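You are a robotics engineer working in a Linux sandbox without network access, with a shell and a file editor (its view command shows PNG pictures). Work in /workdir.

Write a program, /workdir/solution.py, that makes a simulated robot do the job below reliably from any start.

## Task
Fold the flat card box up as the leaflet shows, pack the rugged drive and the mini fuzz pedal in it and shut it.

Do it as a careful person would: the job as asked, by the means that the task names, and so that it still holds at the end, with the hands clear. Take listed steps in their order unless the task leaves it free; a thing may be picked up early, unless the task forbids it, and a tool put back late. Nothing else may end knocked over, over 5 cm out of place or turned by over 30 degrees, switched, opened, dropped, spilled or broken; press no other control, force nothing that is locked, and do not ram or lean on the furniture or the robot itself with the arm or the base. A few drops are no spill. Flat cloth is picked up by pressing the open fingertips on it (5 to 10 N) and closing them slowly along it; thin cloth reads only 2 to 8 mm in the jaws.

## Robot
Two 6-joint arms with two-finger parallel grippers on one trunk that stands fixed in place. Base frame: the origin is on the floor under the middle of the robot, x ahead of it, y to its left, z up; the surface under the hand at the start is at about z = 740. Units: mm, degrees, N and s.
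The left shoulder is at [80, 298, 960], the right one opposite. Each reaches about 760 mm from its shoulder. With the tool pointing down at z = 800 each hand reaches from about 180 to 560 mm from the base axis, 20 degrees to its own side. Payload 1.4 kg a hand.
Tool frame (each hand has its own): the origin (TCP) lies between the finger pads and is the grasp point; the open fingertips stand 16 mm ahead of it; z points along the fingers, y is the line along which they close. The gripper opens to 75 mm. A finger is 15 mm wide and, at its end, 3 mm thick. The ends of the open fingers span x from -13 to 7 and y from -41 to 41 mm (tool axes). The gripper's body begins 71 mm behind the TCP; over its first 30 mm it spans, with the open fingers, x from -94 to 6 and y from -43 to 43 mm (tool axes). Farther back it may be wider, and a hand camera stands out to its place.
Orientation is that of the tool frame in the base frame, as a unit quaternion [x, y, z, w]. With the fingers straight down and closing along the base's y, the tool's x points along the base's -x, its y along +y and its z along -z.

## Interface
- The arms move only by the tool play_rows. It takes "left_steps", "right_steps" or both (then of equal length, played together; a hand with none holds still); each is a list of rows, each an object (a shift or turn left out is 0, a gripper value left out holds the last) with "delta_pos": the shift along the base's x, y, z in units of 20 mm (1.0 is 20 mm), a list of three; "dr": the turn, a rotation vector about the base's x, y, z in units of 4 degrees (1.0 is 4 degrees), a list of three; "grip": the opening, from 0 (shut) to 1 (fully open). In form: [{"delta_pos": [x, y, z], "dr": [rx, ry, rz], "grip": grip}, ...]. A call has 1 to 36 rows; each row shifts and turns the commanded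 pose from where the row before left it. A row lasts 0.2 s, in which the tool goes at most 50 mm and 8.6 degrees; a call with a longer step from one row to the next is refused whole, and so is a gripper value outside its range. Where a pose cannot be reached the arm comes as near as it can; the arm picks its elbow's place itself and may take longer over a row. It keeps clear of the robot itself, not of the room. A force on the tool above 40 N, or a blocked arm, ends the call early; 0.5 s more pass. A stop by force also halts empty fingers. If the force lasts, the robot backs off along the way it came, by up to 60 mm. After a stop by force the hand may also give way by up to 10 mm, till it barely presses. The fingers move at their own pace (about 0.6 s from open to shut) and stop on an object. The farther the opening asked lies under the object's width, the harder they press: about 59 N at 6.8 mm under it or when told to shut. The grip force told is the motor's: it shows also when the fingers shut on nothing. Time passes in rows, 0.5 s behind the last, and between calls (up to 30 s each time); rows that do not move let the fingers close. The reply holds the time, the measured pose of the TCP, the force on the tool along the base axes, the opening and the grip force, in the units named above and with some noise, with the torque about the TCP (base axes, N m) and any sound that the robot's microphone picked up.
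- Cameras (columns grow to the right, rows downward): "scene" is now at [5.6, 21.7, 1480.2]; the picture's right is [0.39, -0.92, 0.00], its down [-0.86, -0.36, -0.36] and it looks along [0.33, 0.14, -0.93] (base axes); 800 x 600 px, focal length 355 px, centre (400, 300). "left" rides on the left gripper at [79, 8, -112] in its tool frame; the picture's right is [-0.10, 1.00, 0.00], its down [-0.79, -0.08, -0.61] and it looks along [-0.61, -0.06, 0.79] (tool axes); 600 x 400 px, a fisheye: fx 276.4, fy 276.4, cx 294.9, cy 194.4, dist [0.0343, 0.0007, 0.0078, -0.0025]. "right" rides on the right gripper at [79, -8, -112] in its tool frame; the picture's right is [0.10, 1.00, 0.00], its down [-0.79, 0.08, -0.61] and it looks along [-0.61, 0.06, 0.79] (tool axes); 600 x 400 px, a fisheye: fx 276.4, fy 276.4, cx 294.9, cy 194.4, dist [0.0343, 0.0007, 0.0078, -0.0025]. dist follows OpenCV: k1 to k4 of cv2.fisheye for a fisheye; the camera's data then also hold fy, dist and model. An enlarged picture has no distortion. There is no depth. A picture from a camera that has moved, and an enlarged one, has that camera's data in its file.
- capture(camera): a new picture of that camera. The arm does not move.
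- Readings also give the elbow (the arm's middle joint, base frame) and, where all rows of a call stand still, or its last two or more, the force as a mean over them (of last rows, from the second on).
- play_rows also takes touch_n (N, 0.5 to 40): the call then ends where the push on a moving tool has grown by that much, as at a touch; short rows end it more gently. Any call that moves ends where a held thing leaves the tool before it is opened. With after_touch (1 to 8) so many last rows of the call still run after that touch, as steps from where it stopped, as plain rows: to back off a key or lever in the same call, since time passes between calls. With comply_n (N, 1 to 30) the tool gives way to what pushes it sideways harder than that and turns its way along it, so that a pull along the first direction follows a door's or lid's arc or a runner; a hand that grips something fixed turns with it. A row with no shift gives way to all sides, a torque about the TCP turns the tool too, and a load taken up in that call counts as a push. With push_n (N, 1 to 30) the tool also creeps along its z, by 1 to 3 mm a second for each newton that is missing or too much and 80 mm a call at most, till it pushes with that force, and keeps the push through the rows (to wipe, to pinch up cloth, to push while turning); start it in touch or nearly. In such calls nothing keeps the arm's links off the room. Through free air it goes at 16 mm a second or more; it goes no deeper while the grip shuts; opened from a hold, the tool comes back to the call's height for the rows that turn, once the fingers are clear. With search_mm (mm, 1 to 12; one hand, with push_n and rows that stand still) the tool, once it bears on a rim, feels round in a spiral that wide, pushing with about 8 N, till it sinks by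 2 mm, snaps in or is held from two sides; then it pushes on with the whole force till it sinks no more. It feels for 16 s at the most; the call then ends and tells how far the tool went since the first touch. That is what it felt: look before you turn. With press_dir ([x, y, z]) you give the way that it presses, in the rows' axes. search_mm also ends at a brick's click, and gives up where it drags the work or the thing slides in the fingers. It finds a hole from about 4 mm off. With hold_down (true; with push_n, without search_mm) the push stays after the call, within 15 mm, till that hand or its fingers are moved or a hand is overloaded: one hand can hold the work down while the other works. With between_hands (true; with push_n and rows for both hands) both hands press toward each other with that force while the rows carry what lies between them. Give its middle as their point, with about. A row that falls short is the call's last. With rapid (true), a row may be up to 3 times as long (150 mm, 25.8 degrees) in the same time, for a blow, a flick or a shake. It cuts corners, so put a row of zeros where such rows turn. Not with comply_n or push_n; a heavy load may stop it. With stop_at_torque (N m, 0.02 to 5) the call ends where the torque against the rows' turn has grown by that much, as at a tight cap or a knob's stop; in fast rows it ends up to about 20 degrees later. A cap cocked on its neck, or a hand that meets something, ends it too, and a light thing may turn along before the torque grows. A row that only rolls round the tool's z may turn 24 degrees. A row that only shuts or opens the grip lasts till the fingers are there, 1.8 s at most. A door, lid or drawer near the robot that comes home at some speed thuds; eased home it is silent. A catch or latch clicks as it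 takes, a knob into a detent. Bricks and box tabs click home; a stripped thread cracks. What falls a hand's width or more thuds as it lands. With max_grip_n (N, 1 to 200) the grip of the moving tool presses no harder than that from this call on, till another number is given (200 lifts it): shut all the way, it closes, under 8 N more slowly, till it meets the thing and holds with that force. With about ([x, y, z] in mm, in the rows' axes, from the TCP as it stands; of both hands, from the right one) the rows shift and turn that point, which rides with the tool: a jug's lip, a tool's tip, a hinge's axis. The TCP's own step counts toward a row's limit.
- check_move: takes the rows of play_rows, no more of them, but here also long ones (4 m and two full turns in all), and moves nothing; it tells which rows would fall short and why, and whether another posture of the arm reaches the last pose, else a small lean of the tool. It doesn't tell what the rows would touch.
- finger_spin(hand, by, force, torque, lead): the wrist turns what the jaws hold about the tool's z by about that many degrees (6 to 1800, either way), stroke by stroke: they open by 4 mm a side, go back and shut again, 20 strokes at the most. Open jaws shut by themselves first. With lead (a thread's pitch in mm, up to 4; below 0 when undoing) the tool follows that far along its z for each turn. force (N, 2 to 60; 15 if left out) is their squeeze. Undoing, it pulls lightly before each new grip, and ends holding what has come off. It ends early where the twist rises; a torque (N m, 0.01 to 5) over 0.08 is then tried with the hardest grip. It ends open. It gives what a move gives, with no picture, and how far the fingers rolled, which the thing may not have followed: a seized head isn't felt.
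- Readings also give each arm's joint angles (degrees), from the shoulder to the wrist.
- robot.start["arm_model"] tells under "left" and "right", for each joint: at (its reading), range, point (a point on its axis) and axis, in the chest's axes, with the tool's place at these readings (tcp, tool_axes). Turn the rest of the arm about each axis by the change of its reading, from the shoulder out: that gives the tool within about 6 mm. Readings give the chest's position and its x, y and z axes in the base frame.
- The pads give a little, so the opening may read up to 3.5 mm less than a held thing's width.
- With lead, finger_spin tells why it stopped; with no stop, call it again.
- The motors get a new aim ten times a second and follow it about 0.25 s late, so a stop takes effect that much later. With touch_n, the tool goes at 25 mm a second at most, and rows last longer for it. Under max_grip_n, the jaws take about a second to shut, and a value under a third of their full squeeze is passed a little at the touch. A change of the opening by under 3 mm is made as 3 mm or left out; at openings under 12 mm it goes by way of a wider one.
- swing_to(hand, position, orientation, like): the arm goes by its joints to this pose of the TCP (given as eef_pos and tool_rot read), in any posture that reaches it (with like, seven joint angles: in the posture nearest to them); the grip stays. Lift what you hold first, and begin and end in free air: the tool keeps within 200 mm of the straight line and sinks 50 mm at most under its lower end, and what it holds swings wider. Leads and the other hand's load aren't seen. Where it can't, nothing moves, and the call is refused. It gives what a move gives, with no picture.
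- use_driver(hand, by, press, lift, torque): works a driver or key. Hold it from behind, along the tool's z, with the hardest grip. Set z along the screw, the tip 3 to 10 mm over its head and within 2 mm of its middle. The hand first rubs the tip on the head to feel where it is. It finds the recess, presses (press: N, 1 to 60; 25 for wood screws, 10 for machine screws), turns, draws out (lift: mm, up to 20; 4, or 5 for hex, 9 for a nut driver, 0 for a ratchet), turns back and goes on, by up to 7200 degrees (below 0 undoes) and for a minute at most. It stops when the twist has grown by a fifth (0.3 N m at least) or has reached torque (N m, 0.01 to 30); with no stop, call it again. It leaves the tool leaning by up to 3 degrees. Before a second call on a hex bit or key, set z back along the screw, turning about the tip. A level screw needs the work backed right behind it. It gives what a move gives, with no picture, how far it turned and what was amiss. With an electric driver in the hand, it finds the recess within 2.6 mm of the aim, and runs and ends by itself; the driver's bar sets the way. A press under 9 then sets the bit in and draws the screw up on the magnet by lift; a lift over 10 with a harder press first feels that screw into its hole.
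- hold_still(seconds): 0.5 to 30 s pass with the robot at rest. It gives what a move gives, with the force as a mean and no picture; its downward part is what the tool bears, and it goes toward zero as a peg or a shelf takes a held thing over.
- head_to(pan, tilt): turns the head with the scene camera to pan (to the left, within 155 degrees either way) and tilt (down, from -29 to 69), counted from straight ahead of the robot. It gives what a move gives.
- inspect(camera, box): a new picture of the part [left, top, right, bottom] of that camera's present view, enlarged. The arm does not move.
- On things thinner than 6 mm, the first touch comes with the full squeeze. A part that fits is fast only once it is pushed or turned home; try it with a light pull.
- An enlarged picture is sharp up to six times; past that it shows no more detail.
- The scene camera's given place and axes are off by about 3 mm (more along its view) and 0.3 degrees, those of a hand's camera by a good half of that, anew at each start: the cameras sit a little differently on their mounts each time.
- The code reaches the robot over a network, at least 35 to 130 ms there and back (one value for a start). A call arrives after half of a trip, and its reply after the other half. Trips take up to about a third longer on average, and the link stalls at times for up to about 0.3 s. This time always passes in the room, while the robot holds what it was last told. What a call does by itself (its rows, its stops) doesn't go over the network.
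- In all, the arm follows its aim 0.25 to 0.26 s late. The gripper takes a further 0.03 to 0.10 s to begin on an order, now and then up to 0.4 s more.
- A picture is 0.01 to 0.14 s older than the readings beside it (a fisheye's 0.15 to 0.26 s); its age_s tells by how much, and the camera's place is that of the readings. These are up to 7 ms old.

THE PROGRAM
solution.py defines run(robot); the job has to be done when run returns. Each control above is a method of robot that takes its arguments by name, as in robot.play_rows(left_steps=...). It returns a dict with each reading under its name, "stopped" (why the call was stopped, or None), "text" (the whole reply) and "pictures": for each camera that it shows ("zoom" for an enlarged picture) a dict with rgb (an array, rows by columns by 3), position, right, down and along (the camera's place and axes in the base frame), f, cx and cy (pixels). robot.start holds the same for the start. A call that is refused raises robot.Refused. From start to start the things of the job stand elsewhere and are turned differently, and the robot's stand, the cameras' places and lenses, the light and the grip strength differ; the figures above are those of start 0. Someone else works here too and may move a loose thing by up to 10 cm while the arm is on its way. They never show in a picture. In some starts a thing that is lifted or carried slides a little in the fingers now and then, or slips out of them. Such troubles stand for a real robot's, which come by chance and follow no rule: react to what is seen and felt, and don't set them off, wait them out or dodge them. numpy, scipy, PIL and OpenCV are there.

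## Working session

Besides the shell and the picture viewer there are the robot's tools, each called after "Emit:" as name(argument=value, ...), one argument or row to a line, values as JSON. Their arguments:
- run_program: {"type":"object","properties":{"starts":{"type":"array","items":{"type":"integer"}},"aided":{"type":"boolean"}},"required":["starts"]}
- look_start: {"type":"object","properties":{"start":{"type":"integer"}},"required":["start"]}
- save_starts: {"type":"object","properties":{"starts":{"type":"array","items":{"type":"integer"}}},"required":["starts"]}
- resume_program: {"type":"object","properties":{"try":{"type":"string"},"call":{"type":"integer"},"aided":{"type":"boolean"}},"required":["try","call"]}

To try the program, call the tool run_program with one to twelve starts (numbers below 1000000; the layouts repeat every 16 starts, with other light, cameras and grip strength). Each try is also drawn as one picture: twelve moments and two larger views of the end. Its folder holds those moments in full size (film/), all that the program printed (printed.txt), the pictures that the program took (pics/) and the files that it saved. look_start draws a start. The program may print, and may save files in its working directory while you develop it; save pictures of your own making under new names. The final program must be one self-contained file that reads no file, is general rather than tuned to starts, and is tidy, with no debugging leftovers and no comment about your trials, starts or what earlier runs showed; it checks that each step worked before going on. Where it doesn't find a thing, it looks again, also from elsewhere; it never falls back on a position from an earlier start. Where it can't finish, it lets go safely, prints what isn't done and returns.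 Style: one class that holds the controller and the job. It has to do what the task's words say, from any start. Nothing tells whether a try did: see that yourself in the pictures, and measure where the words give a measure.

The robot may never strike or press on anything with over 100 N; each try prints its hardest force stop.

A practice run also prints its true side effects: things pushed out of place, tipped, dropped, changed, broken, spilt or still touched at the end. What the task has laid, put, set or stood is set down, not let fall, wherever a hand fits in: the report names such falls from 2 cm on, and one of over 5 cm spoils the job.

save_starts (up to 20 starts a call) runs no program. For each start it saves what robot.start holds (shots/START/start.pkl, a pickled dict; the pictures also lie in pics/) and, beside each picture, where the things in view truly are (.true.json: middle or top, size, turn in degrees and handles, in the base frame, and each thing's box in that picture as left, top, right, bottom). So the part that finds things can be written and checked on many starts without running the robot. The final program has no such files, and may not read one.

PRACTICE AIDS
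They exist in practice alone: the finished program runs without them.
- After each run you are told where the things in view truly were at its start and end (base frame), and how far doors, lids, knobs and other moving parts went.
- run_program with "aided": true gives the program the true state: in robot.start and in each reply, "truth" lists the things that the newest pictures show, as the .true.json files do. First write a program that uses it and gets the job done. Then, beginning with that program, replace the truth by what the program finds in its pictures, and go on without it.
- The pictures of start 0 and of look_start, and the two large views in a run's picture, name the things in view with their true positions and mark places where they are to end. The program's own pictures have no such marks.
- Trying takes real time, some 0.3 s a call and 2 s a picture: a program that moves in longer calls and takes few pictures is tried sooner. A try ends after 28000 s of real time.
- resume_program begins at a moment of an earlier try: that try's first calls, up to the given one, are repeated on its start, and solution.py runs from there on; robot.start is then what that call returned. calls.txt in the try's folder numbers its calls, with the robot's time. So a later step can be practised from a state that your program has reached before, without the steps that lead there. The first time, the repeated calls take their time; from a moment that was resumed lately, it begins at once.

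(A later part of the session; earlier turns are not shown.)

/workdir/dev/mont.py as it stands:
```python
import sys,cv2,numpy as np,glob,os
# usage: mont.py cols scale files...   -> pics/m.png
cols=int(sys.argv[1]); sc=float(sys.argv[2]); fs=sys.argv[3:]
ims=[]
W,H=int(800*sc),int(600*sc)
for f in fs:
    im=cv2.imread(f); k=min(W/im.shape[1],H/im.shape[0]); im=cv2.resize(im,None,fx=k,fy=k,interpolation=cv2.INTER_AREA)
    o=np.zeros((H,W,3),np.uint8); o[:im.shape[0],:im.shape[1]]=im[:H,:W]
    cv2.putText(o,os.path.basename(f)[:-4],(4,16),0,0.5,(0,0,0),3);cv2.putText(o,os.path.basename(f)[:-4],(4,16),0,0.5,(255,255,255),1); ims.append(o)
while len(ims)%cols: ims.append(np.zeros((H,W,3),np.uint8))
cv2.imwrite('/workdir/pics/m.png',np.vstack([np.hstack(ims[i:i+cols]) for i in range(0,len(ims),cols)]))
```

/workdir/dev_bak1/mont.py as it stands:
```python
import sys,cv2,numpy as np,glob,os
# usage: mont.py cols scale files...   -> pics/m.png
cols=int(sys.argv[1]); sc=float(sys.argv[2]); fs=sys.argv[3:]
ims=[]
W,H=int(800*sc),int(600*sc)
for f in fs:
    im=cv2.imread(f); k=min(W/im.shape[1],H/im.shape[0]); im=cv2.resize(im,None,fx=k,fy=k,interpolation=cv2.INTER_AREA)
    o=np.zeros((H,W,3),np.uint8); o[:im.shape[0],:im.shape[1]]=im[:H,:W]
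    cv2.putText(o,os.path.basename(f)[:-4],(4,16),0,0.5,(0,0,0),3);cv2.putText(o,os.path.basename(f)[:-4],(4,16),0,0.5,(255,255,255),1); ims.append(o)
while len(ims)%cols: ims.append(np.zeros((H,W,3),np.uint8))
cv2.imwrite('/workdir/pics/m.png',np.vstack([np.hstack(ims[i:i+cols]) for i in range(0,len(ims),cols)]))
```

```bash
cd /workdir && cat dev/e_run.py dev/z_dev.py
```

```text
    # ---- the job

    def attempt(self, what, act, check, tries=3):
        """Repeat a step until a look with the hands clear shows it done."""
        self.step = what
        for _ in range(tries):
            try:
                act()
            except RuntimeError as trouble:
                print(f'{what}: {trouble}')
            self.withdraw()
            if check():
                return
        raise RuntimeError('it did not work')

    def survey(self):
        self.park(*HANDS)
        self.find_blank()
        for name in ITEMS:
            self.find_item(name)
        self.map_table()
        self.choose_bench()
        for hand in HANDS:
            self.calibrate(hand, VIEWS[:4])

    def make_room(self):
        def clear_of(name):
            self.find_box(PANELS)
            self.find_item(name)
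            return not self.in_the_way(name)

        def on_bench():
            self.box = self.search(self.look(), 'card', box_solids({}), PANELS, self.bench, 300, 90)
            self.find_box(PANELS)
            return bool(np.all(abs(self.box - self.bench) < [7, 8, 3]))
        for name in sorted(ITEMS, key=lambda item: self.items[item][0]):
            if self.in_the_way(name):
                self.attempt(f'moving the {name} aside', lambda: self.set_aside(name), lambda: clear_of(name), 6)
        self.attempt('sliding the blank within reach', self.drag_blank, on_bench, 4)
        for hand in HANDS:
            self.calibrate(hand, VIEWS[2:])

    def see_sides(self):
        self.find_box(LID + FRONT)
        camera = self.look(self.on_box(0, 0, 30), 270)
        for part, hand in product((' side', ' front ear', ' back ear'), HANDS):
            self.folds[hand + part] = self.fluted_angle(camera, hand + part) or 0

    def raise_side(self, hand):
        def act():
            if self.folds[hand + ' side'] > 62:
                self.nudge_side(hand)
                return
            if self.folds[hand + ' side'] < 15:
                lifted = self.pry(hand, (0, SIGN[hand] * 135), -90 * SIGN[hand], 0, 18)
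                self.withdraw()
                self.find_box(LID + FRONT)
                if not lifted:
                    return
            self.fold_side(hand)

        def check():
            self.see_sides()
            return self.folds[hand + ' side'] > 80
        self.attempt(f'folding the {hand} side up', act, check, 4)

    def turn_ears_in(self, hand):
        ears = ((1, hand + ' back ear'), (-1, hand + ' front ear'))[::SIGN[hand]]

        def act():
            self.hold_floor(OTHER[hand], -8, -22 * SIGN[hand], 33, 15)
            for end, name in ears:
                if self.folds[name] < 70:
                    self.fold_ear(hand, end)

        def check():
            self.see_sides()
            return all(self.folds[name] >= 70 for _, name in ears)
        self.attempt(f'turning the {hand} ears in', act, check)

    def build_front(self):
        def act():
            if self.folds['front'] > 14 or self.on_box(-157.7, 10)[0] < self.edge - 25:
                self.raise_front(self.folds['front'])
            elif self.pry('left', (-157.7, 10), 0, -90, 34, 13):
                self.withdraw()
                self.find_box(LID)
                self.raise_front()

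        def raised():
            self.folds.update(self.outlined_angles(self.find_box(LID), FRONT, front=range(0, 91, 5), top=range(0, 81, 8)))
            return self.folds['front'] > 30

        def locked():
            self.folds.update(front=89, top=85, inner=95)
            self.see_sides()
            return self.clicks > 0
        self.attempt('folding the front wall up', act, raised)
        self.attempt('locking the front wall', self.lock_front, locked)

    def see_lid(self, back=(47,), lid=range(-6, 70, 3)):
        camera = self.find_box(TRAY, (50, 0, 50), 380)
        self.folds.update(self.outlined_angles(camera, LID, back=back, lid=lid))
        return camera

    def build_sides(self):
        for hand in HANDS:
            self.raise_side(hand)

    def build_ears(self):
        for hand in HANDS[::-1]:
            self.turn_ears_in(hand)
        for hand in HANDS:
            if self.folds[hand + ' side'] <= 80:
                self.raise_side(hand)

    def build_lid(self):
        def bent():
            self.see_lid(range(0, 50, 2), (0,))
            return self.folds['back'] > 5

        def folded_in():
            camera = self.see_lid()
            for hand in HANDS:
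                self.folds[hand + ' wing'] = self.fluted_angle(camera, hand + ' wing') or 0
            self.folds.update(self.outlined_angles(camera, LID, flap=range(0, 100, 4)))
            return min(self.folds['left wing'], self.folds['right wing']) > 86

        def fold():
            self.fold_lid_parts()
            self.folds.update({'flap': 52, 'left wing': 100, 'right wing': 100})
        self.choose_bench(20)
        self.attempt('bending the back wall', self.bend_back, bent)
        self.attempt('folding the wings and the flap in', fold, folded_in, 1)
        self.attempt('creasing the flap', self.crease_flap, folded_in)

    def fill(self):
        for name in ITEMS:
            def packed():
                self.see_lid()
                self.find_item(name)
                return self.is_packed(name)
            self.find_item(name)
            self.attempt(f'packing the {name}', lambda: self.pack(name), packed, 5)

    def close(self):
        def act():
            if self.folds['lid'] > 78:
                self.press_lid()
            else:
                self.shut_lid()

        def shut():
            if self.sight_item('pedal', self.see_lid(), self.items['pedal'], 30):
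                return False
            self.travel(left=self.spot((-25, 135, 75), lean(15, -90, -90), 75))
            self.folds.update(back=88, flap=86)
            self.folds.update(self.outlined_angles(self.hand_view('left'), ('lid', 'right side'), lid=range(60, 95, 2)))
            self.park('left')
            return self.folds['lid'] >= 88
        self.attempt('shutting the lid', act, shut, 5)

    def stages(self):
        return (self.survey, self.make_room, self.build_sides, self.build_ears, self.build_front, self.build_lid,
                self.fill, self.close)

STRICT=False; WATCH={}; TRIES=None
import sys, pickle, base64, traceback, zlib
np.set_printoptions(precision=1, suppress=True, linewidth=220)
SHORT={'left side':'ls','right side':'rs','left front ear':'lf','right front ear':'rf','left back ear':'lb','right back ear':'rb','front wall':'F','wall top':'T','inner wall':'I','back wall':'B','lid':'L','lid flap':'fl','left lid wing':'lw','right lid wing':'rw'}
def hull(h,q,g=0):
    L,A=links(h,q); M=MIRROR if h=='right' else np.eye(3); f=M@rz(-q[0])@ry(q[1]+q[2]+q[3]-180)@[40,0,0]; t=L[4]+A@TCP_TO_TIP
    S=[(L[2],40),(L[3],40),(L[2]+f,45),(L[3]+f,45),((L[2]+L[3])/2+f,45),(.25*L[1]+.75*L[2],35)]+[(t+A@p,r) for p,r in (([-41,0,-145],36),([-65,0,-102],45),([-18,0,-102],45),([-25,g/2,-60],28),([-5,g/2,-25],14),([82,SIGN[h]*8,-128],28),([-25,-g/2,-60],28),([-5,-g/2,-25],14))]
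    return np.array([p for p,r in S]),np.array([r for p,r in S])
def clearance(ql,qr,gl=0,gr=0):
    (a,ra),(b,rb)=hull('left',ql,gl),hull('right',qr,gr); g=np.linalg.norm(a[:,None]-b,axis=2)-ra[:,None]-rb
    return round(g.min()),*map(int,np.unravel_index(g.argmin(),g.shape))
class Dev(BoxPacker):
    def clear(self,track):
        n=max(map(len,track.values())); out=[]
        for lead in (0,1):
            def row(h,k):
                q,g,p=track[h][k] if h in track else (self.joints(h),self.opening[h],self.push[h])
                w=np.clip((q-(track[h][k-1][0] if k else self.joints(h)))/.08,-1,1) if h in track else np.zeros(6)
                return q+lead*self.lead(h,q,w,p),g
            out.append(min(clearance(l[0],r[0],l[1],r[1]) for l,r in ((row('left',k),row('right',k)) for k in range(n))))
        return out
    def play(self,track,*a):
        c=self.clear(track)
        if c[0][0]<12 or c[1][0]<0: self.note('CLEAR',c)
        return super().play(track,*a)
    def __init__(self, robot):
        super().__init__(robot)
        self.n=0; self.truth={t['name']:t for t in robot.start.get('truth') or []}; self.states={}; self.shots=[]
        self.out=open('log.txt','w'); self.seen={}; self.done=[]
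        if STATE:
            self.__dict__.update(pickle.loads(zlib.decompress(base64.b64decode(STATE))))
            if self.room is not None: self.room=np.float32(self.room)
    def note(self,*a):
        print(self.n,*[round(x,1) if isinstance(x,float) else x for x in a],file=self.out,flush=True)
    def dump(self,full=False):
        d={k:v for k,v in self.__dict__.items() if k not in('robot','now','out','states','shots')}
        if d['room'] is not None: d['room']=np.uint8(np.clip(d['room'],0,80)) if full else None
        if d['overview']: d['overview']={k:v for k,v in d['overview'].items() if np.ndim(v)<2 or k=='axes'}
        return pickle.dumps(d)
    def mark(self,name):
        self.states[name]=(self.n,self.dump(True)); pickle.dump(self.states,open('states.pkl','wb')); self.note('=== MARK',name,'t',self.now['t'])
    def call(self,name,**kw):
        r=super().call(name,**kw); self.n+=1
        if r['stopped']: self.note('STOPPED',r['stopped'])
        extra=[l for l in r['text'].split('\n') if not l.startswith(('t:','left_','right_','left joints','right joints','chest','head pan','taken','stops so far','stopped in')) and 'times; it has' not in l]
        if extra: self.note('TEXT',extra)
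        if STRICT and (r['stopped'] and 'left the tool' not in r['stopped'] or 'leant' in r['text'] or 'out of reach' in r['text']): raise RuntimeError('stop')
        if r.get('pictures'):
            self.seen={t['name']:t for t in r.get('truth') or []}; self.truth.update(self.seen)
            for k,c in r['pictures'].items():
                self.shots.append(dict(n=self.n,cam=k,truth=self.seen,now={a:b for a,b in self.now.items() if a not in('pictures','truth','text')},state=self.dump()))
            pickle.dump(self.shots,open('shots.pkl','wb'))
        return r
    def move(self,*a,**kw):
        super().move(*a,**kw); r=self.now
        if VERBOSE:
            for h in HANDS:
                if h in kw:
                    w=[x for x in (kw[h] if isinstance(kw[h],list) else [kw[h]]) if 'at' in x]
                    p=self.tip(h)[0]; B=rz(self.box[2]) if self.box is not None else np.eye(3)
                    self.note('  mv',sys._getframe(1).f_code.co_name,h[0],self.in_box(p) if self.box is not None else p,'err',(p-w[-1]['at'])@B if w else '','F',np.array(r[h+'_ft_force'])@B,'w',r[h+'_gripper_width'])
        if sys._getframe(1).f_code.co_name in WATCH: self.snap('',*WATCH[sys._getframe(1).f_code.co_name])
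    def attempt(self,what,act,check,*a):
        def act2():
            self.k=getattr(self,'k',0)+1; self.mark(f'a{self.k}'); self.note('TRY',what)
            try: act()
            except RuntimeError as e: self.note('TROUBLE',[(f.name,f.lineno) for f in traceback.extract_tb(e.__traceback__)][1:],repr(e)); self.snap('trouble'); raise
        def check2():
            ok=check(); self.note('CHECK',what,ok if not isinstance(ok,dict) else 'pic',self.versus()); return ok
        return super().attempt(what,act2,check2,*([TRIES] if TRIES else a))
    def versus(self):
        N={'front wall':'front','wall top':'top','inner wall':'inner','back wall':'back','lid flap':'flap','left lid wing':'left wing','right lid wing':'right wing'}
        out=[]
        for k,v in SHORT.items():
            t=self.truth.get('flat card box '+k); e=self.folds[N.get(k,k)]
            if t and (abs(t['now'])>2 or e): out.append(f"{v}={t['now']:.0f}/{e:.0f}")
        b=self.truth.get('flat card box')
        if b and self.box is not None: out.append(f"box {self.box} err {self.box-[*b['centre'][:2],b['yaw']+90]} t{b['tilt']}")
        return ' '.join(out)
    def job(self,until=None):
        for stage in self.stages():
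            n=stage.__name__
            if n in self.done: continue
            self.mark(n)
            if n==until: return
            stage(); self.done.append(n)
    def tell(self,full=False):
        b=self.seen.get('flat card box'); now={SHORT[k[14:]]:round(t['now']) for k,t in sorted(self.seen.items()) if k[14:] in SHORT}
        if b: now['box']=f"{[int(x) for x in b['centre']]},{b['yaw']+90:.0f},t{b['tilt']}"
        old=self.__dict__.setdefault('told',{}); out=' '.join(f'{k}={v}' for k,v in now.items() if v!=(0 if full else old.get(k,0))); old.update(now); return out
    def fin(self,h,finger=0):
        p,A=self.tip(h); return self.in_box(p+finger*A[:,1]*self.now[h+'_gripper_width']/2),np.array(self.now[h+'_ft_force'])@rz(self.box[2])
    def cheat(self):
        self.look(self.on_box(0,0,20),330); t=self.seen.get('flat card box')
        if t: self.box=np.array([*t['centre'][:2],t['yaw']+90])+self.off
        self.note('CHEAT',self.tell(True))
    def peek(self,at=(0,0,20),span=330):
        self.look(self.on_box(*at),span); return self.tell()
    def snap(self,label='',at=(0,0,20),span=330,cam=None,box=None):
        if cam and box: self.call('inspect',camera=cam,box=box)
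        elif cam: self.call('capture',camera=cam)
        else: self.look(self.on_box(*at),span)
        self.note('SNAP',label,self.tell())

def run(robot):
    d=Dev(robot)
    try: experiment(d)
    except Exception as e: d.note('EXC',[(f.name,f.lineno) for f in traceback.extract_tb(e.__traceback__)][1:],repr(e)); print('EXC')
    d.mark('end')
```

```bash
cd /workdir && cat dev/c_ctrl.py dev/c_take.py
```

```text
class BoxPacker:
    def __init__(self, robot):
        self.robot = robot
        self.now = robot.start
        self.clicks = 0
        self.aim = {hand: self.read_pose(hand) for hand in HANDS}
        self.opening = {hand: 75.0 for hand in HANDS}
        self.push = {hand: np.zeros(3) for hand in HANDS}
        self.planned, self.commanded, self.sent = {}, {}, {}
        self.way = {hand: np.zeros(6) for hand in HANDS}
        self.drag = {hand: np.ones(6) for hand in HANDS}
        self.doubt = {hand: np.diag([0.3] * 3 + [0.01] * 3 + [0.1**2] * 6) for hand in HANDS}
        self.eased = {hand: True for hand in HANDS}
        self.errors = {hand: np.zeros(15) for hand in HANDS}
        self.sightings = {hand: [] for hand in HANDS}
        self.scene_shift = np.zeros(3)
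        self.overview = self.box = self.bench = self.room = self.edge = None
        self.items = {}
        self.step = 'finding the things'
        self.folds = {name: 0.0 for name in PANELS if name != 'floor'}

    # ---- readings

    def call(self, name, **arguments):
        reply = getattr(self.robot, name)(**arguments)
        if 'left_eef_pos' in reply:
            self.now = reply
        self.clicks += reply['text'].count('click')
        return reply

    def read_pose(self, hand):
        return np.array(self.now[hand + '_eef_pos']), Rotation.from_quat(self.now[hand + '_tool_rot']).as_matrix()

    def joints(self, hand):
        told = np.delete(self.now[hand + '_joint angles'], 2)
        fine = inverse(hand, *self.read_pose(hand))
        return fine if np.all(abs(fine - told) < 1) else told

    def true_tcp(self, hand, q, way, errors):
        tcp, axes = forward(hand, q + errors[:6] - BACKLASH * way)
        return tcp + errors[6:9], axes

    def tip(self, hand):
        """Where the point between the fingertips truly is, and the tool's axes."""
        tcp, axes = self.true_tcp(hand, self.joints(hand), self.way[hand], self.errors[hand])
        return tcp + axes @ TCP_TO_TIP, axes

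    def joints_for(self, hand, tip, axes):
        errors = self.errors[hand]
        return inverse(hand, tip - axes @ TCP_TO_TIP - errors[6:9], axes) - errors[:6]

    def reaches(self, hand, tip, axes, margin=3):
        q = self.joints_for(hand, tip, axes)
        return bool(np.all(q > JOINT_LOW + margin) and np.all(q < JOINT_HIGH - margin) and q[2] > 22 + 2 * margin
                    and body_gap(tip, axes) > 2 * margin)

    def bearing(self, hand, at):
        return atand(at[1] - SIGN[hand] * 300, at[0] - 60)

    def leaning(self, hand, points, least=0):
        """The tool leaning along the arm just enough to reach all these points."""
        bearing = self.bearing(hand, np.mean(points, 0))
        for tilt in range(least, 51, 5):
            axes = lean(tilt, bearing, bearing)
            if all(self.reaches(hand, point, axes, 7) for point in points):
                return axes
        return None

    def stretched(self, hand, at, axes):
        """The tool's axes, leant a little along the arm if the point is otherwise just too far."""
        for tilt in range(9):
            leant = turn(rz(self.bearing(hand, at)) @ [0, -tilt, 0]) @ axes
            if self.joints_for(hand, at, leant)[2] > JOINT_LOW[2] + 4:
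                return leant
        return axes

    # ---- motion

    def lead(self, hand, q, way, push):
        """How far each joint's command must lie ahead of it to overcome its friction and to give the push."""
        ahead = friction(q) * self.drag[hand] * way
        if push.any():
            ahead += np.degrees(np.degrees(jacobian(hand, q).T @ push) / 1000 / STIFFNESS)
        return ahead

    def learn(self, hand, wanted, way):
        """Kalman update of the commanded pose and the joints' friction from where a free move ended."""
        q = self.joints(hand)
        tcp, axes = forward(hand, q)
        ahead = [forward(hand, q + step) for step in 0.01 * np.eye(6)]
        rates = np.array([np.r_[at - tcp, turn_of(turned @ axes.T)] for at, turned in ahead]).T / 0.01
        slid = abs(way) == 1
        model = np.c_[np.linalg.inv(rates), -np.diag(friction(q) * way)][slid]
        noise = np.diag(np.array([0.12, 0.2, 0.25, 0.3, 0.2, 0.2])[slid]**2)
        gain = self.doubt[hand] @ model.T @ np.linalg.inv(model @ self.doubt[hand] @ model.T + noise)
        change = gain @ np.clip(q - wanted, -2.5, 2.5)[slid]
        self.doubt[hand] -= gain @ model @ self.doubt[hand]
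        self.aim[hand] = self.aim[hand][0] + change[:3], turn(change[3:6]) @ self.aim[hand][1]
        self.drag[hand] += change[6:]

    def move(self, speed=40, spin=25, free=False, by_joints=False, options=None, **paths):
        """Take the hands through their waypoints together; speed and spin are in mm and degrees a second.

        A waypoint holds any of: at (fingertip), axes, gap (opening, mm) and push (force, N)."""
        paths = {hand: path if isinstance(path, list) else [path] for hand, path in paths.items()}
        state, track = {}, {hand: [] for hand in paths}
        for hand in paths:
            at, axes = self.planned[hand][:2] if self.push[hand].any() else self.tip(hand)
            state[hand] = dict(at=at, axes=axes, gap=self.opening[hand], push=self.push[hand])
        for k in range(max(map(len, paths.values()))):
            goals = {hand: {**state[hand], **(path[k] if k < len(path) else {})} for hand, path in paths.items()}
            seconds = 0
            for hand, goal in goals.items():
                goal['axes'] = self.stretched(hand, goal['at'], goal['axes'])
                seconds = max(seconds, np.linalg.norm(goal['at'] - state[hand]['at']) / speed, goal.pop('seconds', 0),
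                              np.linalg.norm(turn_of(goal['axes'] @ state[hand]['axes'].T)) / spin,
                              abs(goal['gap'] - state[hand]['gap']) / 100,
                              np.linalg.norm(goal['push'] - state[hand]['push']) / 25)
            count = max(1, int(np.ceil(seconds / 0.2 - 0.2)))
            for hand, goal in goals.items():
                old = state[hand]
                swing = turn_of(goal['axes'] @ old['axes'].T)
                ends = [self.joints_for(hand, end['at'], end['axes']) for end in (old, goal)]
                for part in np.arange(1, count + 1) / count:
                    at, gap, push = (old[key] + part * (goal[key] - old[key]) for key in ('at', 'gap', 'push'))
                    q = (ends[0] + part * (ends[1] - ends[0]) if by_joints
                         else self.joints_for(hand, at, turn(part * swing) @ old['axes']))
                    if not (np.all(q > JOINT_LOW - 2) and np.all(q < JOINT_HIGH + 2)):
                        raise RuntimeError(f'the {hand} hand does not reach {np.round(at)} {q}')
                    track[hand].append((q, gap, push))
            state = goals
        for steps in track.values():
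            steps += steps[-1:] * (2 if speed > 80 else 1 if free else 0)
        try:
            self.play(track, free, options or {})
        except RuntimeError:
            self.push = {hand: np.zeros(3) for hand in HANDS}
            raise
        for hand, goal in state.items():
            self.planned[hand] = goal['at'], goal['axes'], track[hand][-1][0]

    def play(self, track, free, options):
        """Send joint tracks as rows, each joint led by its friction. An idle arm is eased into its friction."""
        commands, ends = {}, {}
        count = max(map(len, track.values()))
        for hand in HANDS:
            q = self.joints(hand)
            if hand in track:
                slack, way = self.way[hand], np.zeros(6)
                last = q - BACKLASH * slack
                if self.push[hand].any():
                    last, way = self.planned[hand][2], slack * (not self.eased[hand])
                commands[hand] = []
                for q, gap, push in track[hand]:
                    way, slack = (np.clip(old + (q - last) / 0.08, -1, 1) for old in (way, slack))
                    last, motor = q, q + BACKLASH * slack
                    commands[hand].append((motor + self.lead(hand, q, way, push), gap))
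                ends[hand] = motor, way
                self.way[hand], self.push[hand], self.eased[hand] = slack, push, False
            elif not self.eased[hand]:
                commands[hand] = [(q + self.lead(hand, q, np.zeros(6), self.push[hand]), self.opening[hand])] * count
                self.eased[hand] = True
        self.commanded.update({hand: commands[hand][-1] for hand in commands})
        if self.send(commands, options, 0 if free else 2) and free:
            for hand in ends:
                self.learn(hand, *ends[hand])

    def rows_for(self, commands):
        """The rows that take the commanded poses through these joint angles, and which command each row serves."""
        rows, served = {hand: [] for hand in commands}, []
        for k, together in enumerate(zip(*commands.values())):
            steps = {}
            for hand, (q, gap) in zip(commands, together):
                tcp, axes = forward(hand, np.clip(q, JOINT_LOW + 0.5, JOINT_HIGH - 0.5))
                while body_gap(tcp + axes @ TCP_TO_TIP, axes, max(gap, self.opening[hand])) < 5:
                    tcp[0] += 1
                steps[hand] = tcp - self.aim[hand][0], turn_of(axes @ self.aim[hand][1].T), gap
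                self.aim[hand] = tcp, axes
            parts = 1 + int(max(max(np.linalg.norm(shift) / 49, np.linalg.norm(swing) / 8.5)
                                for shift, swing, _ in steps.values()))
            for hand, (shift, swing, gap) in steps.items():
                row = dict(delta_pos=(shift / parts / 20).tolist(), dr=(swing / parts / 4).tolist())
                if gap != self.sent.get(hand):
                    row['grip'] = float(np.clip(gap / 75, 0, 1))
                    self.opening[hand] = self.sent[hand] = gap
                rows[hand] += [row] * parts
            served += [k] * parts
        return rows, served

    def send(self, commands, options, jolts):
        """Play joint commands, going on after so many stops by force; tells whether all went as commanded."""
        rows, served = self.rows_for(commands)
        whole = True
        for first in range(0, len(served), 36):
            reply = self.call('play_rows', **{hand + '_steps': rows[hand][first:first + 36] for hand in rows}, **options)
            if reply['stopped']:
                for hand in HANDS:
                    self.aim[hand], self.eased[hand] = self.read_pose(hand), False
                    self.doubt[hand] += np.diag([30.0] * 3 + [1.0] * 3 + [0] * 6)
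                self.sent = {}
                # Card that gives way in the jaws also counts as a lost thing; callers check their grip themselves.
                jolts -= 'left the tool' not in reply['stopped']
                if jolts < 0:
                    raise RuntimeError(reply['stopped'])
                row = re.search(r'row (\d+)', reply['stopped'])
                done = served[min(first + (int(row[1]) if row else 36), len(served)) - 1]
                rest = {hand: commands.get(hand, [self.commanded[hand]] * (served[-1] + 1))[done:] for hand in HANDS}
                self.send({hand: [(q, steps[0][1]) for q in np.linspace(self.joints(hand), steps[0][0], 5)[1:-1]] + steps
                           for hand, steps in rest.items()}, options, jolts)
                return False
            for hand in rows:
                self.doubt[hand] += np.diag([0.15] * 3 + [0.001] * 3 + [0] * 6)
                if hand + ' hand out of reach' in reply['text']:
                    self.anchor(hand)
                    whole = False
        return whole

    def anchor(self, hand):
        """After rows that fell short the commanded pose is unknown: command the present one outright."""
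        tcp, axes = self.aim[hand] = self.read_pose(hand)
        self.eased[hand] = False
        try:
            self.call('swing_to', hand=hand, position=tcp.tolist(), like=list(self.now[hand + '_joint angles']),
                      orientation=Rotation.from_matrix(axes).as_quat().tolist())
        except self.robot.Refused:
            self.doubt[hand] += np.diag([100.0] * 3 + [9.0] * 3 + [0] * 6)

    def go(self, hand, at, axes, gap=None, speed=60, spin=30, by_joints=False, within=None, push=None):
        """Move through free air; with within, correct until the fingertip is that near."""
        point = dict(at=np.asarray(at, float), axes=axes, gap=self.opening[hand] if gap is None else gap,
                     push=np.zeros(3))
        self.move(speed, spin, True, by_joints, **{hand: dict(point)})
        for _ in range(3 if within else 0):
            if np.linalg.norm(self.tip(hand)[0] - at) < within:
                break
            self.move(speed, spin, True, **{hand: dict(point, seconds=0.4)})

    def follow(self, hand, points, within=3.5, most=6, speed=20):
        """Go through waypoints against a load, pushing up to most N harder where the fingertip stays behind."""
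        extra = 0
        for point in points:
            way = point.pop('way', point['push'])
            way = way / np.linalg.norm(way)
            for _ in range(4):
                self.move(speed, **{hand: dict(point, push=point['push'] + extra * way)})
                lack = (point['at'] + FLEX * self.push[hand] - self.tip(hand)[0]) @ way
                extra = np.clip(extra + np.clip(0.2 * lack, -1.5, 1.5), 0.5 - point['push'] @ way, most)
                if lack < within:
                    break

    def travel(self, **spots):
        self.move(150, 40, True, True, **spots)

    def rise(self, hand, height=85):
        """Take the push off and go straight up, drawing in as far as the arm's reach needs."""
        at, axes = self.tip(hand)
        above = np.r_[at[:2], max(at[2], TABLE + height)]
        for _ in range(20):
            if not self.joints_for(hand, above, axes)[2] > 24:
                above -= rz(self.bearing(hand, at)) @ [5, 0, 0]
        self.move(80, 25, **{hand: [dict(at=at, axes=axes, push=0 * UP), dict(at=above)]})

    def width(self, hand):
        return self.now[hand + '_gripper_width']

    def park(self, *hands):
        self.move(200, 40, True, True, **{hand: dict(at=PARKED[hand], axes=DOWN) for hand in hands})

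    def withdraw(self, height=110):
        """Let go, rise clear and take both hands out of the head's view."""
        busy = [hand for hand in HANDS if np.linalg.norm(self.tip(hand)[0] - PARKED[hand]) > 60]
        for hand in sorted(busy, key=lambda name: -self.push[name][2]):
            if 1 < self.width(hand) < 70:
                self.move(**{hand: [dict(gap=min(self.width(hand) + 35, 75)), dict(seconds=0.4)]})
            self.rise(hand, height)
            self.park(hand)

    # ---- the box's frame

    def on_box(self, x, y, z=0.0):
        return placed(self.box, [x, y, z])

    def in_box(self, point):
        return unplaced(self.box, point)

    def fingertip(self, hand, finger):
        at, axes = self.tip(hand)
        return self.in_box(at + finger * self.width(hand) / 2 * axes[:, 1])

    def spot(self, at, axes, gap=0, finger=0, push=(0, 0, 0), **more):
        """A waypoint from the box's frame; finger +1 or -1 puts that one of the open fingers at the point."""
        axes = rz(self.box[2]) @ axes
        return dict(at=self.on_box(*at) - finger * gap / 2 * axes[:, 1], axes=axes, gap=gap,
                    push=rz(self.box[2]) @ push, **more)


    # ---- the two items

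    def grasp(self, pose, pitch, up=0.0, gap=0):
        """The waypoint for holding an item that lies at this pose."""
        return dict(at=placed(pose, [pitch / 8, 0, 5 + up]), axes=lean(pitch, pose[2], pose[2]), gap=gap)

    def can_grasp(self, hand, pose, pitch):
        return all(self.reaches(hand, point['at'], point['axes'], 4) and body_gap(point['at'], point['axes'], 75) > 8
                   for point in (self.grasp(pose, pitch, up) for up in (0, 62)))

    def grasps(self, name):
        """The ways to take an item, as cost, hand, pose and pitch; the gripper's bulge must miss other things."""
        for hand, flip in product(HANDS, (0, 180)):
            pose = self.items[name] + [0, 0, flip]
            room = sample(self.room, on_map(placed(pose, list(product((35, 65), (-50, 0, 50), [0]))))).min()
            for pitch in range(-4, 41, 4):
                if self.can_grasp(hand, pose, pitch):
                    across = SIGN[hand] * (self.bench[1] - pose[1]) > 0
                    yield abs(pitch - 12) + 4 * max(12 - room, 0) + 15 * across, hand, pose, pitch

    def route(self, start, goal):
        """A place to pass on the way, so that a low load stays over open table."""
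        def cost(via):
            way = np.r_[np.linspace(start, via, 15), np.linspace(via, goal, 15)]
            return np.maximum(55 - sample(self.room, on_map(way)), 0).sum()
        middle = (start + goal) / 2
        return min((middle + part * (goal - start) * [1, -1, 0] for part in (0, 0.25, -0.25, 0.5, -0.5)), key=cost)

    def carry(self, name, hand, start, pitch, way, height, floor=0):
        """Take an item along the way's poses and set it down at the last; tells whether it got there."""
        def facing(pose):
            bearing = self.bearing(hand, pose)
            return np.r_[pose[:2], bearing + wrap(pose[2] - bearing)]

        def held():
            return abs(self.width(hand) - ITEMS[name][1]) < 4

        def set_down(pose, level):
            self.go(hand, **self.grasp(pose, pitch, level + 8), speed=40, within=2)
            self.move(20, **{hand: [self.grasp(pose, pitch, level - 1), dict(seconds=0.4),
                                    dict(gap=ITEMS[name][1] + 14), dict(seconds=0.6)]})
            self.rise(hand, 65)
        self.travel(**{hand: self.grasp(start, pitch, 62, 75)})
        seen = self.sight_item(name, self.hand_view(hand), start, 130)
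        change = self.items[name] - start
        change[2] = wrap(change[2], 180)
        if not seen or abs(change).max() > 12:
            return False
        start = facing(start + change)
        self.go(hand, **self.grasp(start, pitch, 32, 75), within=3)
        self.move(40, 25, True, **{hand: self.grasp(start, pitch, 0, 75)})
        self.move(**{hand: [self.grasp(start, pitch), dict(seconds=0.6)]})
        if not held():
            return False
        try:
            self.move(100, 35, True, True, **{hand: [self.grasp(pose, pitch, height) for pose in (start, *way)]})
            if held():
                self.go(hand, **self.grasp(way[-1], pitch, height - 4), within=3)
        except RuntimeError:
            self.travel(**{hand: self.grasp(start, pitch, height)})
            set_down(start, 0)
            raise
        if not held():
            return False
        set_down(way[-1], floor)
        self.items[name] = way[-1]
        return True

    def room_for(self, name):
        """How much room an item has at each place of the table."""
        others = covered([self.item_area(other) for other in ITEMS if other != name])
        return np.min([self.room, distances(~others), MAP[..., 0] - self.edge + 35], 0)

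    def draw_nearer(self, name):
        """Slide an item that lies too far for a grasp toward the robot, with the fingertips on its middle."""
        at = placed(self.items[name], [0, 0, ITEMS[name][2] + 2])
        hand = 'left' if at[1] > 0 else 'right'
        shifts = np.array([rz(heading) @ [-70, 0, 0] for heading in (0, 25, -25, 50, -50)])
        room = np.minimum(sample(self.room_for(name), on_map(at + shifts)), 60)
        shift = shifts[room.argmax()]
        axes = self.leaning(hand, [at, at + 50 * UP, at + shift], 10)
        if axes is None or room.max() < 35 or (at + shift)[0] < self.edge + 40:
            raise RuntimeError(f'the {name} is out of reach')
        self.travel(**{hand: dict(at=at + 50 * UP, axes=axes, gap=0)})
        self.go(hand, at + 8 * UP, axes, within=4)
        pull = 3.5 * shift / 70 - 6 * UP
        self.move(30, **{hand: [dict(at=at, push=-6 * UP), dict(push=pull), dict(at=at + shift), dict(push=-2 * UP)]})

    def blank_way(self):
        """The poses through which the blank slides to the bench."""
        change = self.bench - self.box
        return np.linspace(self.box, self.bench, int(max(np.linalg.norm(change[:2]) / 20, abs(change[2]) / 8)) + 2)

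    def work_area(self):
        hull = np.concatenate(list(box_solids({}).values()))
        return covered([placed(self.bench, ELBOW_ROOM)] + [placed(pose, hull) for pose in self.blank_way()], 5)

    def in_the_way(self, name):
        return bool((covered([self.item_area(name)]) & self.work_area()).any())

    def free_places(self, name, hand):
        """The places beside the work area where this hand could lay an item, as cost and pose, the best first."""
        room = np.minimum(self.room_for(name), distances(~self.work_area()) + 14)
        places = []
        for x, y, _ in MAP[::3, ::3][room[::3, ::3] > 50]:
            stretch = np.hypot(x - 60, y - SIGN[hand] * 300)
            if SIGN[hand] * (y - self.bench[1]) < 0 or not 150 < stretch < 600:
                continue
            way = np.linspace(self.items[name][:2], (x, y), 30)
            blocked = np.mean(sample(self.room, on_map(way)) < 3)
            cost = np.linalg.norm(way[-1] - way[0]) * (0.05 + 0.4 * blocked) + max(stretch - 470, 0) / 4
            for swing in range(-60, 61, 20):
                pose = np.array([x, y, self.bearing(hand, (x, y)) + swing])
                least = sample(room, on_map(placed(pose, [[-25, 0, 0], [25, 0, 0]]))).min()
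                if least > 48:
                    places.append((cost + 3 * max(58 - least, 0) + abs(swing) / 10, pose))
        return sorted(places, key=lambda place: place[0])[:150]

    def set_aside(self, name):
        places, plans = {hand: self.free_places(name, hand) for hand in HANDS}, []
        for cost, hand, start, pitch in self.grasps(name):
            place = next((place for place in places[hand] if self.can_grasp(hand, place[1], pitch)), None)
            if place and cost < 50:
                plans.append((cost + place[0], hand, start, pitch, place[1]))
        if not plans:
            self.draw_nearer(name)
            return
        _, hand, start, pitch, goal = min(plans, key=lambda plan: plan[0])
        self.note('aside', name, _, hand, start, pitch, goal)
        bearing = self.bearing(hand, start)
        start[2] = bearing + wrap(start[2] - bearing)
        self.carry(name, hand, start, pitch, [self.route(start, goal), goal], 42)

    def is_packed(self, name):
        return bool((abs(self.in_box(self.item_area(name))[:, :2] - [5, 0]) < [57, 76]).all())

    def pack(self, name):
        goal = np.r_[self.on_box(5, {'drive': 31, 'pedal': -38}[name])[:2], self.box[2]]
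        plans = [grasp for grasp in self.grasps(name) if grasp[0] < 60 and self.can_grasp(grasp[1], goal, grasp[3])]
        if not plans:
            self.draw_nearer(name)
            return
        _, hand, start, pitch = min(plans, key=lambda plan: plan[0])
        self.note('pack', name, _, hand, start, pitch)
        beside = np.r_[self.on_box(-15, SIGN[hand] * 150)[:2], self.box[2]]
        if self.carry(name, hand, start, pitch, [beside, goal], 54, CARD):
            self.move(80, **{hand: self.grasp(beside, pitch, 70, 75)})
```

```bash
cd /workdir && cat dev/e3.py dev/e1.py dev/tr.sh dev/brief.sh dev/mk.py; cat dev/b_card.py | head -70
```

```text
WATCH=dict(lock_front=((-50,30,40),190))
def experiment(d):
    d.lock_front()
def experiment(d):
    d.job()
#!/bin/bash
# compact trace of the last run
cd /workdir; d=$(ls -d runs/* | tail -1); echo $d; grep -Ev "mv (travel|go|rise|park|withdraw|hold_floor)|MARK| flute | box \[|${X:-zzzz}" $d/log.txt | sed -E 's/ +/ /g; s/\[ /[/g; s/ \]/]/g; s/mv [a-z_]+ //' | cut -c1-${W:-140} | awk '/SNAP/{sub(/^[0-9]+ SNAP/," |"); printf "%s",$0; next}{printf "\n%s",$0}END{print ""}' | tail -${L:-45}
[ -n "$1" ] && python3 dev/mont.py ${3:-3} ${4:-0.55} $(ls $d/pics/*.png | tail -$1 | head -${2:-6})
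#!/bin/bash
# brief.sh N : one line per attempt of the last N runs
cd /workdir; for d in $(ls -d runs/* | tail -${1:-1}); do echo "## $d"; grep -E "TROUBLE|CHECK|EXC|STOPPED" $d/log.txt | grep -v "left the tool" | python3 -c "
import sys,re
last={}
for l in sys.stdin:
    l=l.rstrip()
    if 'STOPPED' in l: l=re.sub(r'stopped in |the force on the tool passed its limit| \(the readings.*','',l)
    elif 'CHECK' in l:
        h,rest=re.match(r'(.*? (?:True|False|pic))(.*)',l).groups(); kv=dict(re.findall(r'(\w+)=(\S+)',rest)); b=re.search(r'box (\[.*?\])',rest)
        l=h.replace('CHECK ','').replace(' the','')+' '+' '.join(f'{k}={v}' for k,v in kv.items() if max(abs(int(a)-int(c)) for a,c in zip(v.split('/'),last.get(k,'0/0').split('/')))>2)+(' '+str([round(float(x)) for x in b[1][1:-1].split()]).replace(' ','') if b else ''); last.update(kv)
    else: l=re.sub(r\"\('(move|play|send|attempt|job|experiment|act2?|<lambda>|check2)', \d+\),? ?|RuntimeError|'\",'',l)
    print(l[:170])
"; done; date +%H:%M
# mk.py experiment.py [run mark] : builds solution.py; prints the call number to resume from
import sys,pickle,base64,glob,zlib
src=''.join(open(f).read() for f in sorted(glob.glob('/workdir/dev/[a-z]_*.py')))
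st=''
if len(sys.argv)>2:
    n,s=pickle.load(open(glob.glob(f'/workdir/runs/{sys.argv[2]}*')[0]+'/states.pkl','rb'))[sys.argv[3]]; st=base64.b64encode(zlib.compress(s)).decode(); print('resume call',n)
open('/workdir/solution.py','w').write(src+f'\nSTATE={st!r}\nVERBOSE=True\n'+open(sys.argv[1]).read())
# offline dry run: perfect tracking, no pictures
import os,numpy as np
if not os.environ.get('NODRY'):
  os.chdir('/tmp'); G={}; exec(compile(open('/workdir/solution.py').read(),'sol','exec'),G); H=G['HANDS']
  now={h+k:v for h in H for k,v in (('_eef_pos',[300,G['SIGN'][h]*300,1000]),('_tool_rot',[0,1,0,0]),('_gripper_width',2.2),('_finger_force',0),('_ft_force',[0,0,0]),('_wrist_torque',[0,0,0]))}; now.update(t=0,stopped=None,text='')
  class R: start=now
  class Dry(G['Dev']):
    def joints(s,h): return s.planned[h][2] if h in s.planned else np.array([0,10,80,85,90,0.])
    def call(s,*a,**k): return now
    def look(s,*a,**k): pass
    cheat=snap=anchor=sight_item=see_lid=see_sides=find_box=find_item=check_grip=job=look
    def mark(s,n): s.last=n
    def note(s,*a): pass
    def tell(s,*a): return ''
    def play(s,track,*a):
        import traceback; fr=[f for f in traceback.extract_stack() if f.filename=='sol' and f.name not in('move','travel','follow','go')][-1]; w=(fr.name,fr.lineno)
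        c=s.clear(track)
        if (c[0][0]<8 or c[1][0]<-5) and (w,0) not in said: said.add((w,0)); print('DRY clear',c,w)
        for h in track:
            s.push[h],s.opening[h]=track[h][-1][2],track[h][-1][1]
            for q,g,_ in track[h]:
                t,A=s.true_tcp(h,q,0,s.errors[h]); t=t+A@G['TCP_TO_TIP']
                if 'SWEEP' in G: G['SWEEP'].append((fr.name,h,t,A,g))
                if not s.reaches(h,t,A,2) and (w,1) not in said: said.add((w,1)); print('DRY reach',h,w,q.round(),t.round())
        return now
  said=set(); G['VERBOSE']=False
  try: G['experiment'](Dry(R))
  except Exception as e:
    import traceback; print('DRY EXC',[(f.name,f.lineno) for f in traceback.extract_tb(e.__traceback__)][1:],repr(e))

# The blank, in the box's frame: x from the floor's middle toward the lid, y to the left, z up.
def both_sides(half):
    return half + [(x, -y) for x, y in half[::-1]]


def blank_panels():
    """name: (parent, point on the crease, axis of the crease, outline)."""
    panels = {
        'floor': (None, None, None, both_sides([(66.6, 91.4), (-66.6, 91.4)])),
        'front': ('floor', (-66.6, 0), (0, 1), both_sides([(-66.6, 93.4), (-110.5, 93.4)])),
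        'top': ('front', (-109.8, 0), (0, 1), both_sides([(-110.5, 89.5), (-116.4, 89.5)])),
        'inner': ('top', (-116.4, 0), (0, 1), both_sides([(-116.4, 89.3), (-157.7, 86.4)])),
        'back': ('floor', (66.6, 0), (0, -1), both_sides([(110.5, 92), (66.6, 92)])),
        'lid': ('back', (109.6, 0), (0, -1), both_sides([(233.6, 88), (110.5, 88)])),
        'flap': ('lid', (232.6, 0), (0, -1), both_sides([(268.6, 72), (233.6, 83)])),
    }
    for hand, s in SIGN.items():
        def own(outline):
            return [(x, s * y) for x, y in outline[::s]]
        panels[hand + ' tab'] = ('inner', (-157.7, 0), (0, 1), own(
            [(-157.7, 68), (-160.7, 66), (-160.7, 35), (-157.7, 33)]))
        panels[hand + ' side'] = ('floor', (0, s * 91.4), (s, 0), own(
            [(64, 91.4), (64, 135), (-64, 135), (-64, 91.4)]))
        panels[hand + ' front ear'] = (hand + ' side', (-63.1, 0), (0, 1), own(
            [(-64, 95), (-64, 133.4), (-99.5, 133.4), (-119.3, 123), (-119.3, 95)]))
        panels[hand + ' back ear'] = (hand + ' side', (63.1, 0), (0, -1), own(
            [(115, 95), (115, 123), (94.5, 133.4), (64, 133.4), (64, 95)]))
        panels[hand + ' wing'] = ('lid', (0, s * 87.1), (s, 0), own(
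            [(227.5, 87.1), (214, 122.6), (156, 122.6), (145, 118), (134, 112), (124.5, 104), (118.5, 95),
             (116.5, 87.1)]))
    return panels


PANELS = blank_panels()
LID = ('back', 'lid', 'flap', 'left wing', 'right wing')
FRONT = ('front', 'top', 'inner', 'left tab', 'right tab')
TRAY = ('floor', 'front', 'left side', 'right side')
FLUTE = 7.66
ITEMS = {'drive': (95, 53, 17), 'pedal': (92, 40, 20)}


def folded(name, folds, points=(0, 0, 0)):
    """Where points of a panel, given as on the flat blank, lie with these fold angles; and the panel's axes."""
    points, axes = np.asarray(points, float), np.eye(3)
    while name != 'floor':
        parent, crease, axis, _ = PANELS[name]
        swing, pivot = turn(folds.get(name, 0) * np.array([*axis, 0])), np.array([*crease, CARD / 2])
        points, axes, name = (points - pivot) @ swing.T + pivot, swing @ axes, parent
    return points, axes


def prism(outline, *heights):
    return np.array([(x, y, z) for x, y in outline for z in heights], float)


def box_solids(folds):
    return {name: folded(name, folds, prism(panel[3], 0, CARD))[0] for name, panel in PANELS.items()}


def item_solids(name):
    length, width, height = ITEMS[name]
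    return {name: prism(both_sides([(length / 2, width / 2), (-length / 2, width / 2)]), 2, height)}


def placed(pose, points):
    """From the frame of a thing at pose (x, y, heading) on the table into the base frame."""
    return np.asarray(points) @ rz(pose[2]).T + [pose[0], pose[1], TABLE]
```

```bash
cd /workdir && dev/tr.sh 13 9 3 0.5; for r in 106_start2 106_start3 106_start8 106_start10; do echo $r; grep -E "mv (raise_front|lock_front)|CHECK.*front|click" runs/$r/log.txt | sed -E 's/ +/ /g; s/\[ /[/g; s/ \]/]/g; s/mv [a-z]+_//' | cut -c1-110 | head -0; done
```

```text
runs/107_start3

306 l [-107.8 52.2 75.6] err [-3.3 2.2 0.9] F [-0.2 -0.7 4.5] w 0.0 | F=51 I=12 lb=95 lf=86 ls=88 rb=93 rf=85 rs=87 T=56 box=[395, 97, 741],0,t0
308 l [-70.7 50.4 74.8] err [4.2 0.4 1.3] F [-8. 0.5 1.3] w 4.1 | F=57 rf=86 T=57
310 l [-58.2 50.5 59.2] err [5.3 0.5 -0.9] F [-6.8 0.4 4.6] w 37.7 | F=69 I=15 lf=87 ls=87 rf=87 rs=86 T=74
312 l [-55.2 50.7 53.5] err [5.9 0.7 -0.6] F [-8.6 2.1 5.] w 45.9 | F=71 I=16 lf=88 T=79
314 l [-67.3 51.9 41.3] err [-8.5 1.9 -6.6] F [-8.4 0.4 5.1] w 52.0 | F=51 I=12 lf=85 rf=84 T=57
316 l [-69.2 55.6 31.1] err [-14.8 5.6 -10.9] F [-7.2 1.1 2.4] w 52.0 | F=45 lf=84 rf=82 T=56
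318 l [-76. 63.6 11.8] err [-27.4 13.6 -19.9] F [-6.5 -0.2 1.7] w 37.7 | F=50 rf=83 rs=85
320 l [-77.3 67.8 5.6] err [-26.8 17.8 -20.5] F [-6.4 0.4 1.6] w 35.0 | 
322 l [-75.8 67.1 5.3] err [-22.4 17.1 -15.1] F [-7.3 0.7 2.9] w 28.2 | F=57 lf=85 ls=86 rf=84
324 l [-72.7 66. 5.6] err [-15.9 16. -10.9] F [-7.4 2.8 3.2] w 22.1 | F=68 I=8 lf=86 ls=84 rf=86 rs=84 T=45 box=[394, 97, 741],0,t0
326 STOPPED stopped in row 5 (left hand): the held thing left the tool; the commanded pose is now the measured one
327 l [-72.9 62.9 8.2] err [-12.1 12.9 -5.5] F [0.5 2.3 5.5] w 16.3 | F=72 I=7 lf=83 ls=72 T=34
329 l [-66.7 63.5 12.4] err [-3.5 13.5 -0.3] F [3.2 1.6 9.2] w 6.5 | F=88 I=6 lf=89 ls=67 rf=89 rs=83 T=5 box=[394, 97, 741],1,t0
331 l [-65. 62.7 12.8] err [-3. 12.7 -1.2] F [-8.1 2.6 8.] w 7.8 | F=91 I=14 lf=92 ls=68 rf=98 T=2
333 l [-65.8 62.8 12.5] err [-5.3 12.8 -1.5] F [-9.3 1.1 8.8] w 11.9 | F=92 lf=95 rf=110 T=8
334 CLEAR [(10, 7, 7), (42, 7, 3)]
335 l [-66.2 62.6 12.5] err [-6.7 12.6 -1.5] F [-10.6 3.1 9.8] w 14.3 | F=93 lf=97 ls=69 rf=116 T=11
337 l [-66.1 63.2 12.8] err [-2.6 13.2 -1.2] F [6.2 2.1 4.3] w 5.4 | F=90 I=4 lf=90 ls=67 rf=90 T=-7
339 l [-67.8 59.1 12.6] err F [4. 0. -2.1] w 40.1 | F=64 I=10 lf=84 ls=71 rf=85 T=14
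106_start2
106_start3
106_start8
106_start10
```

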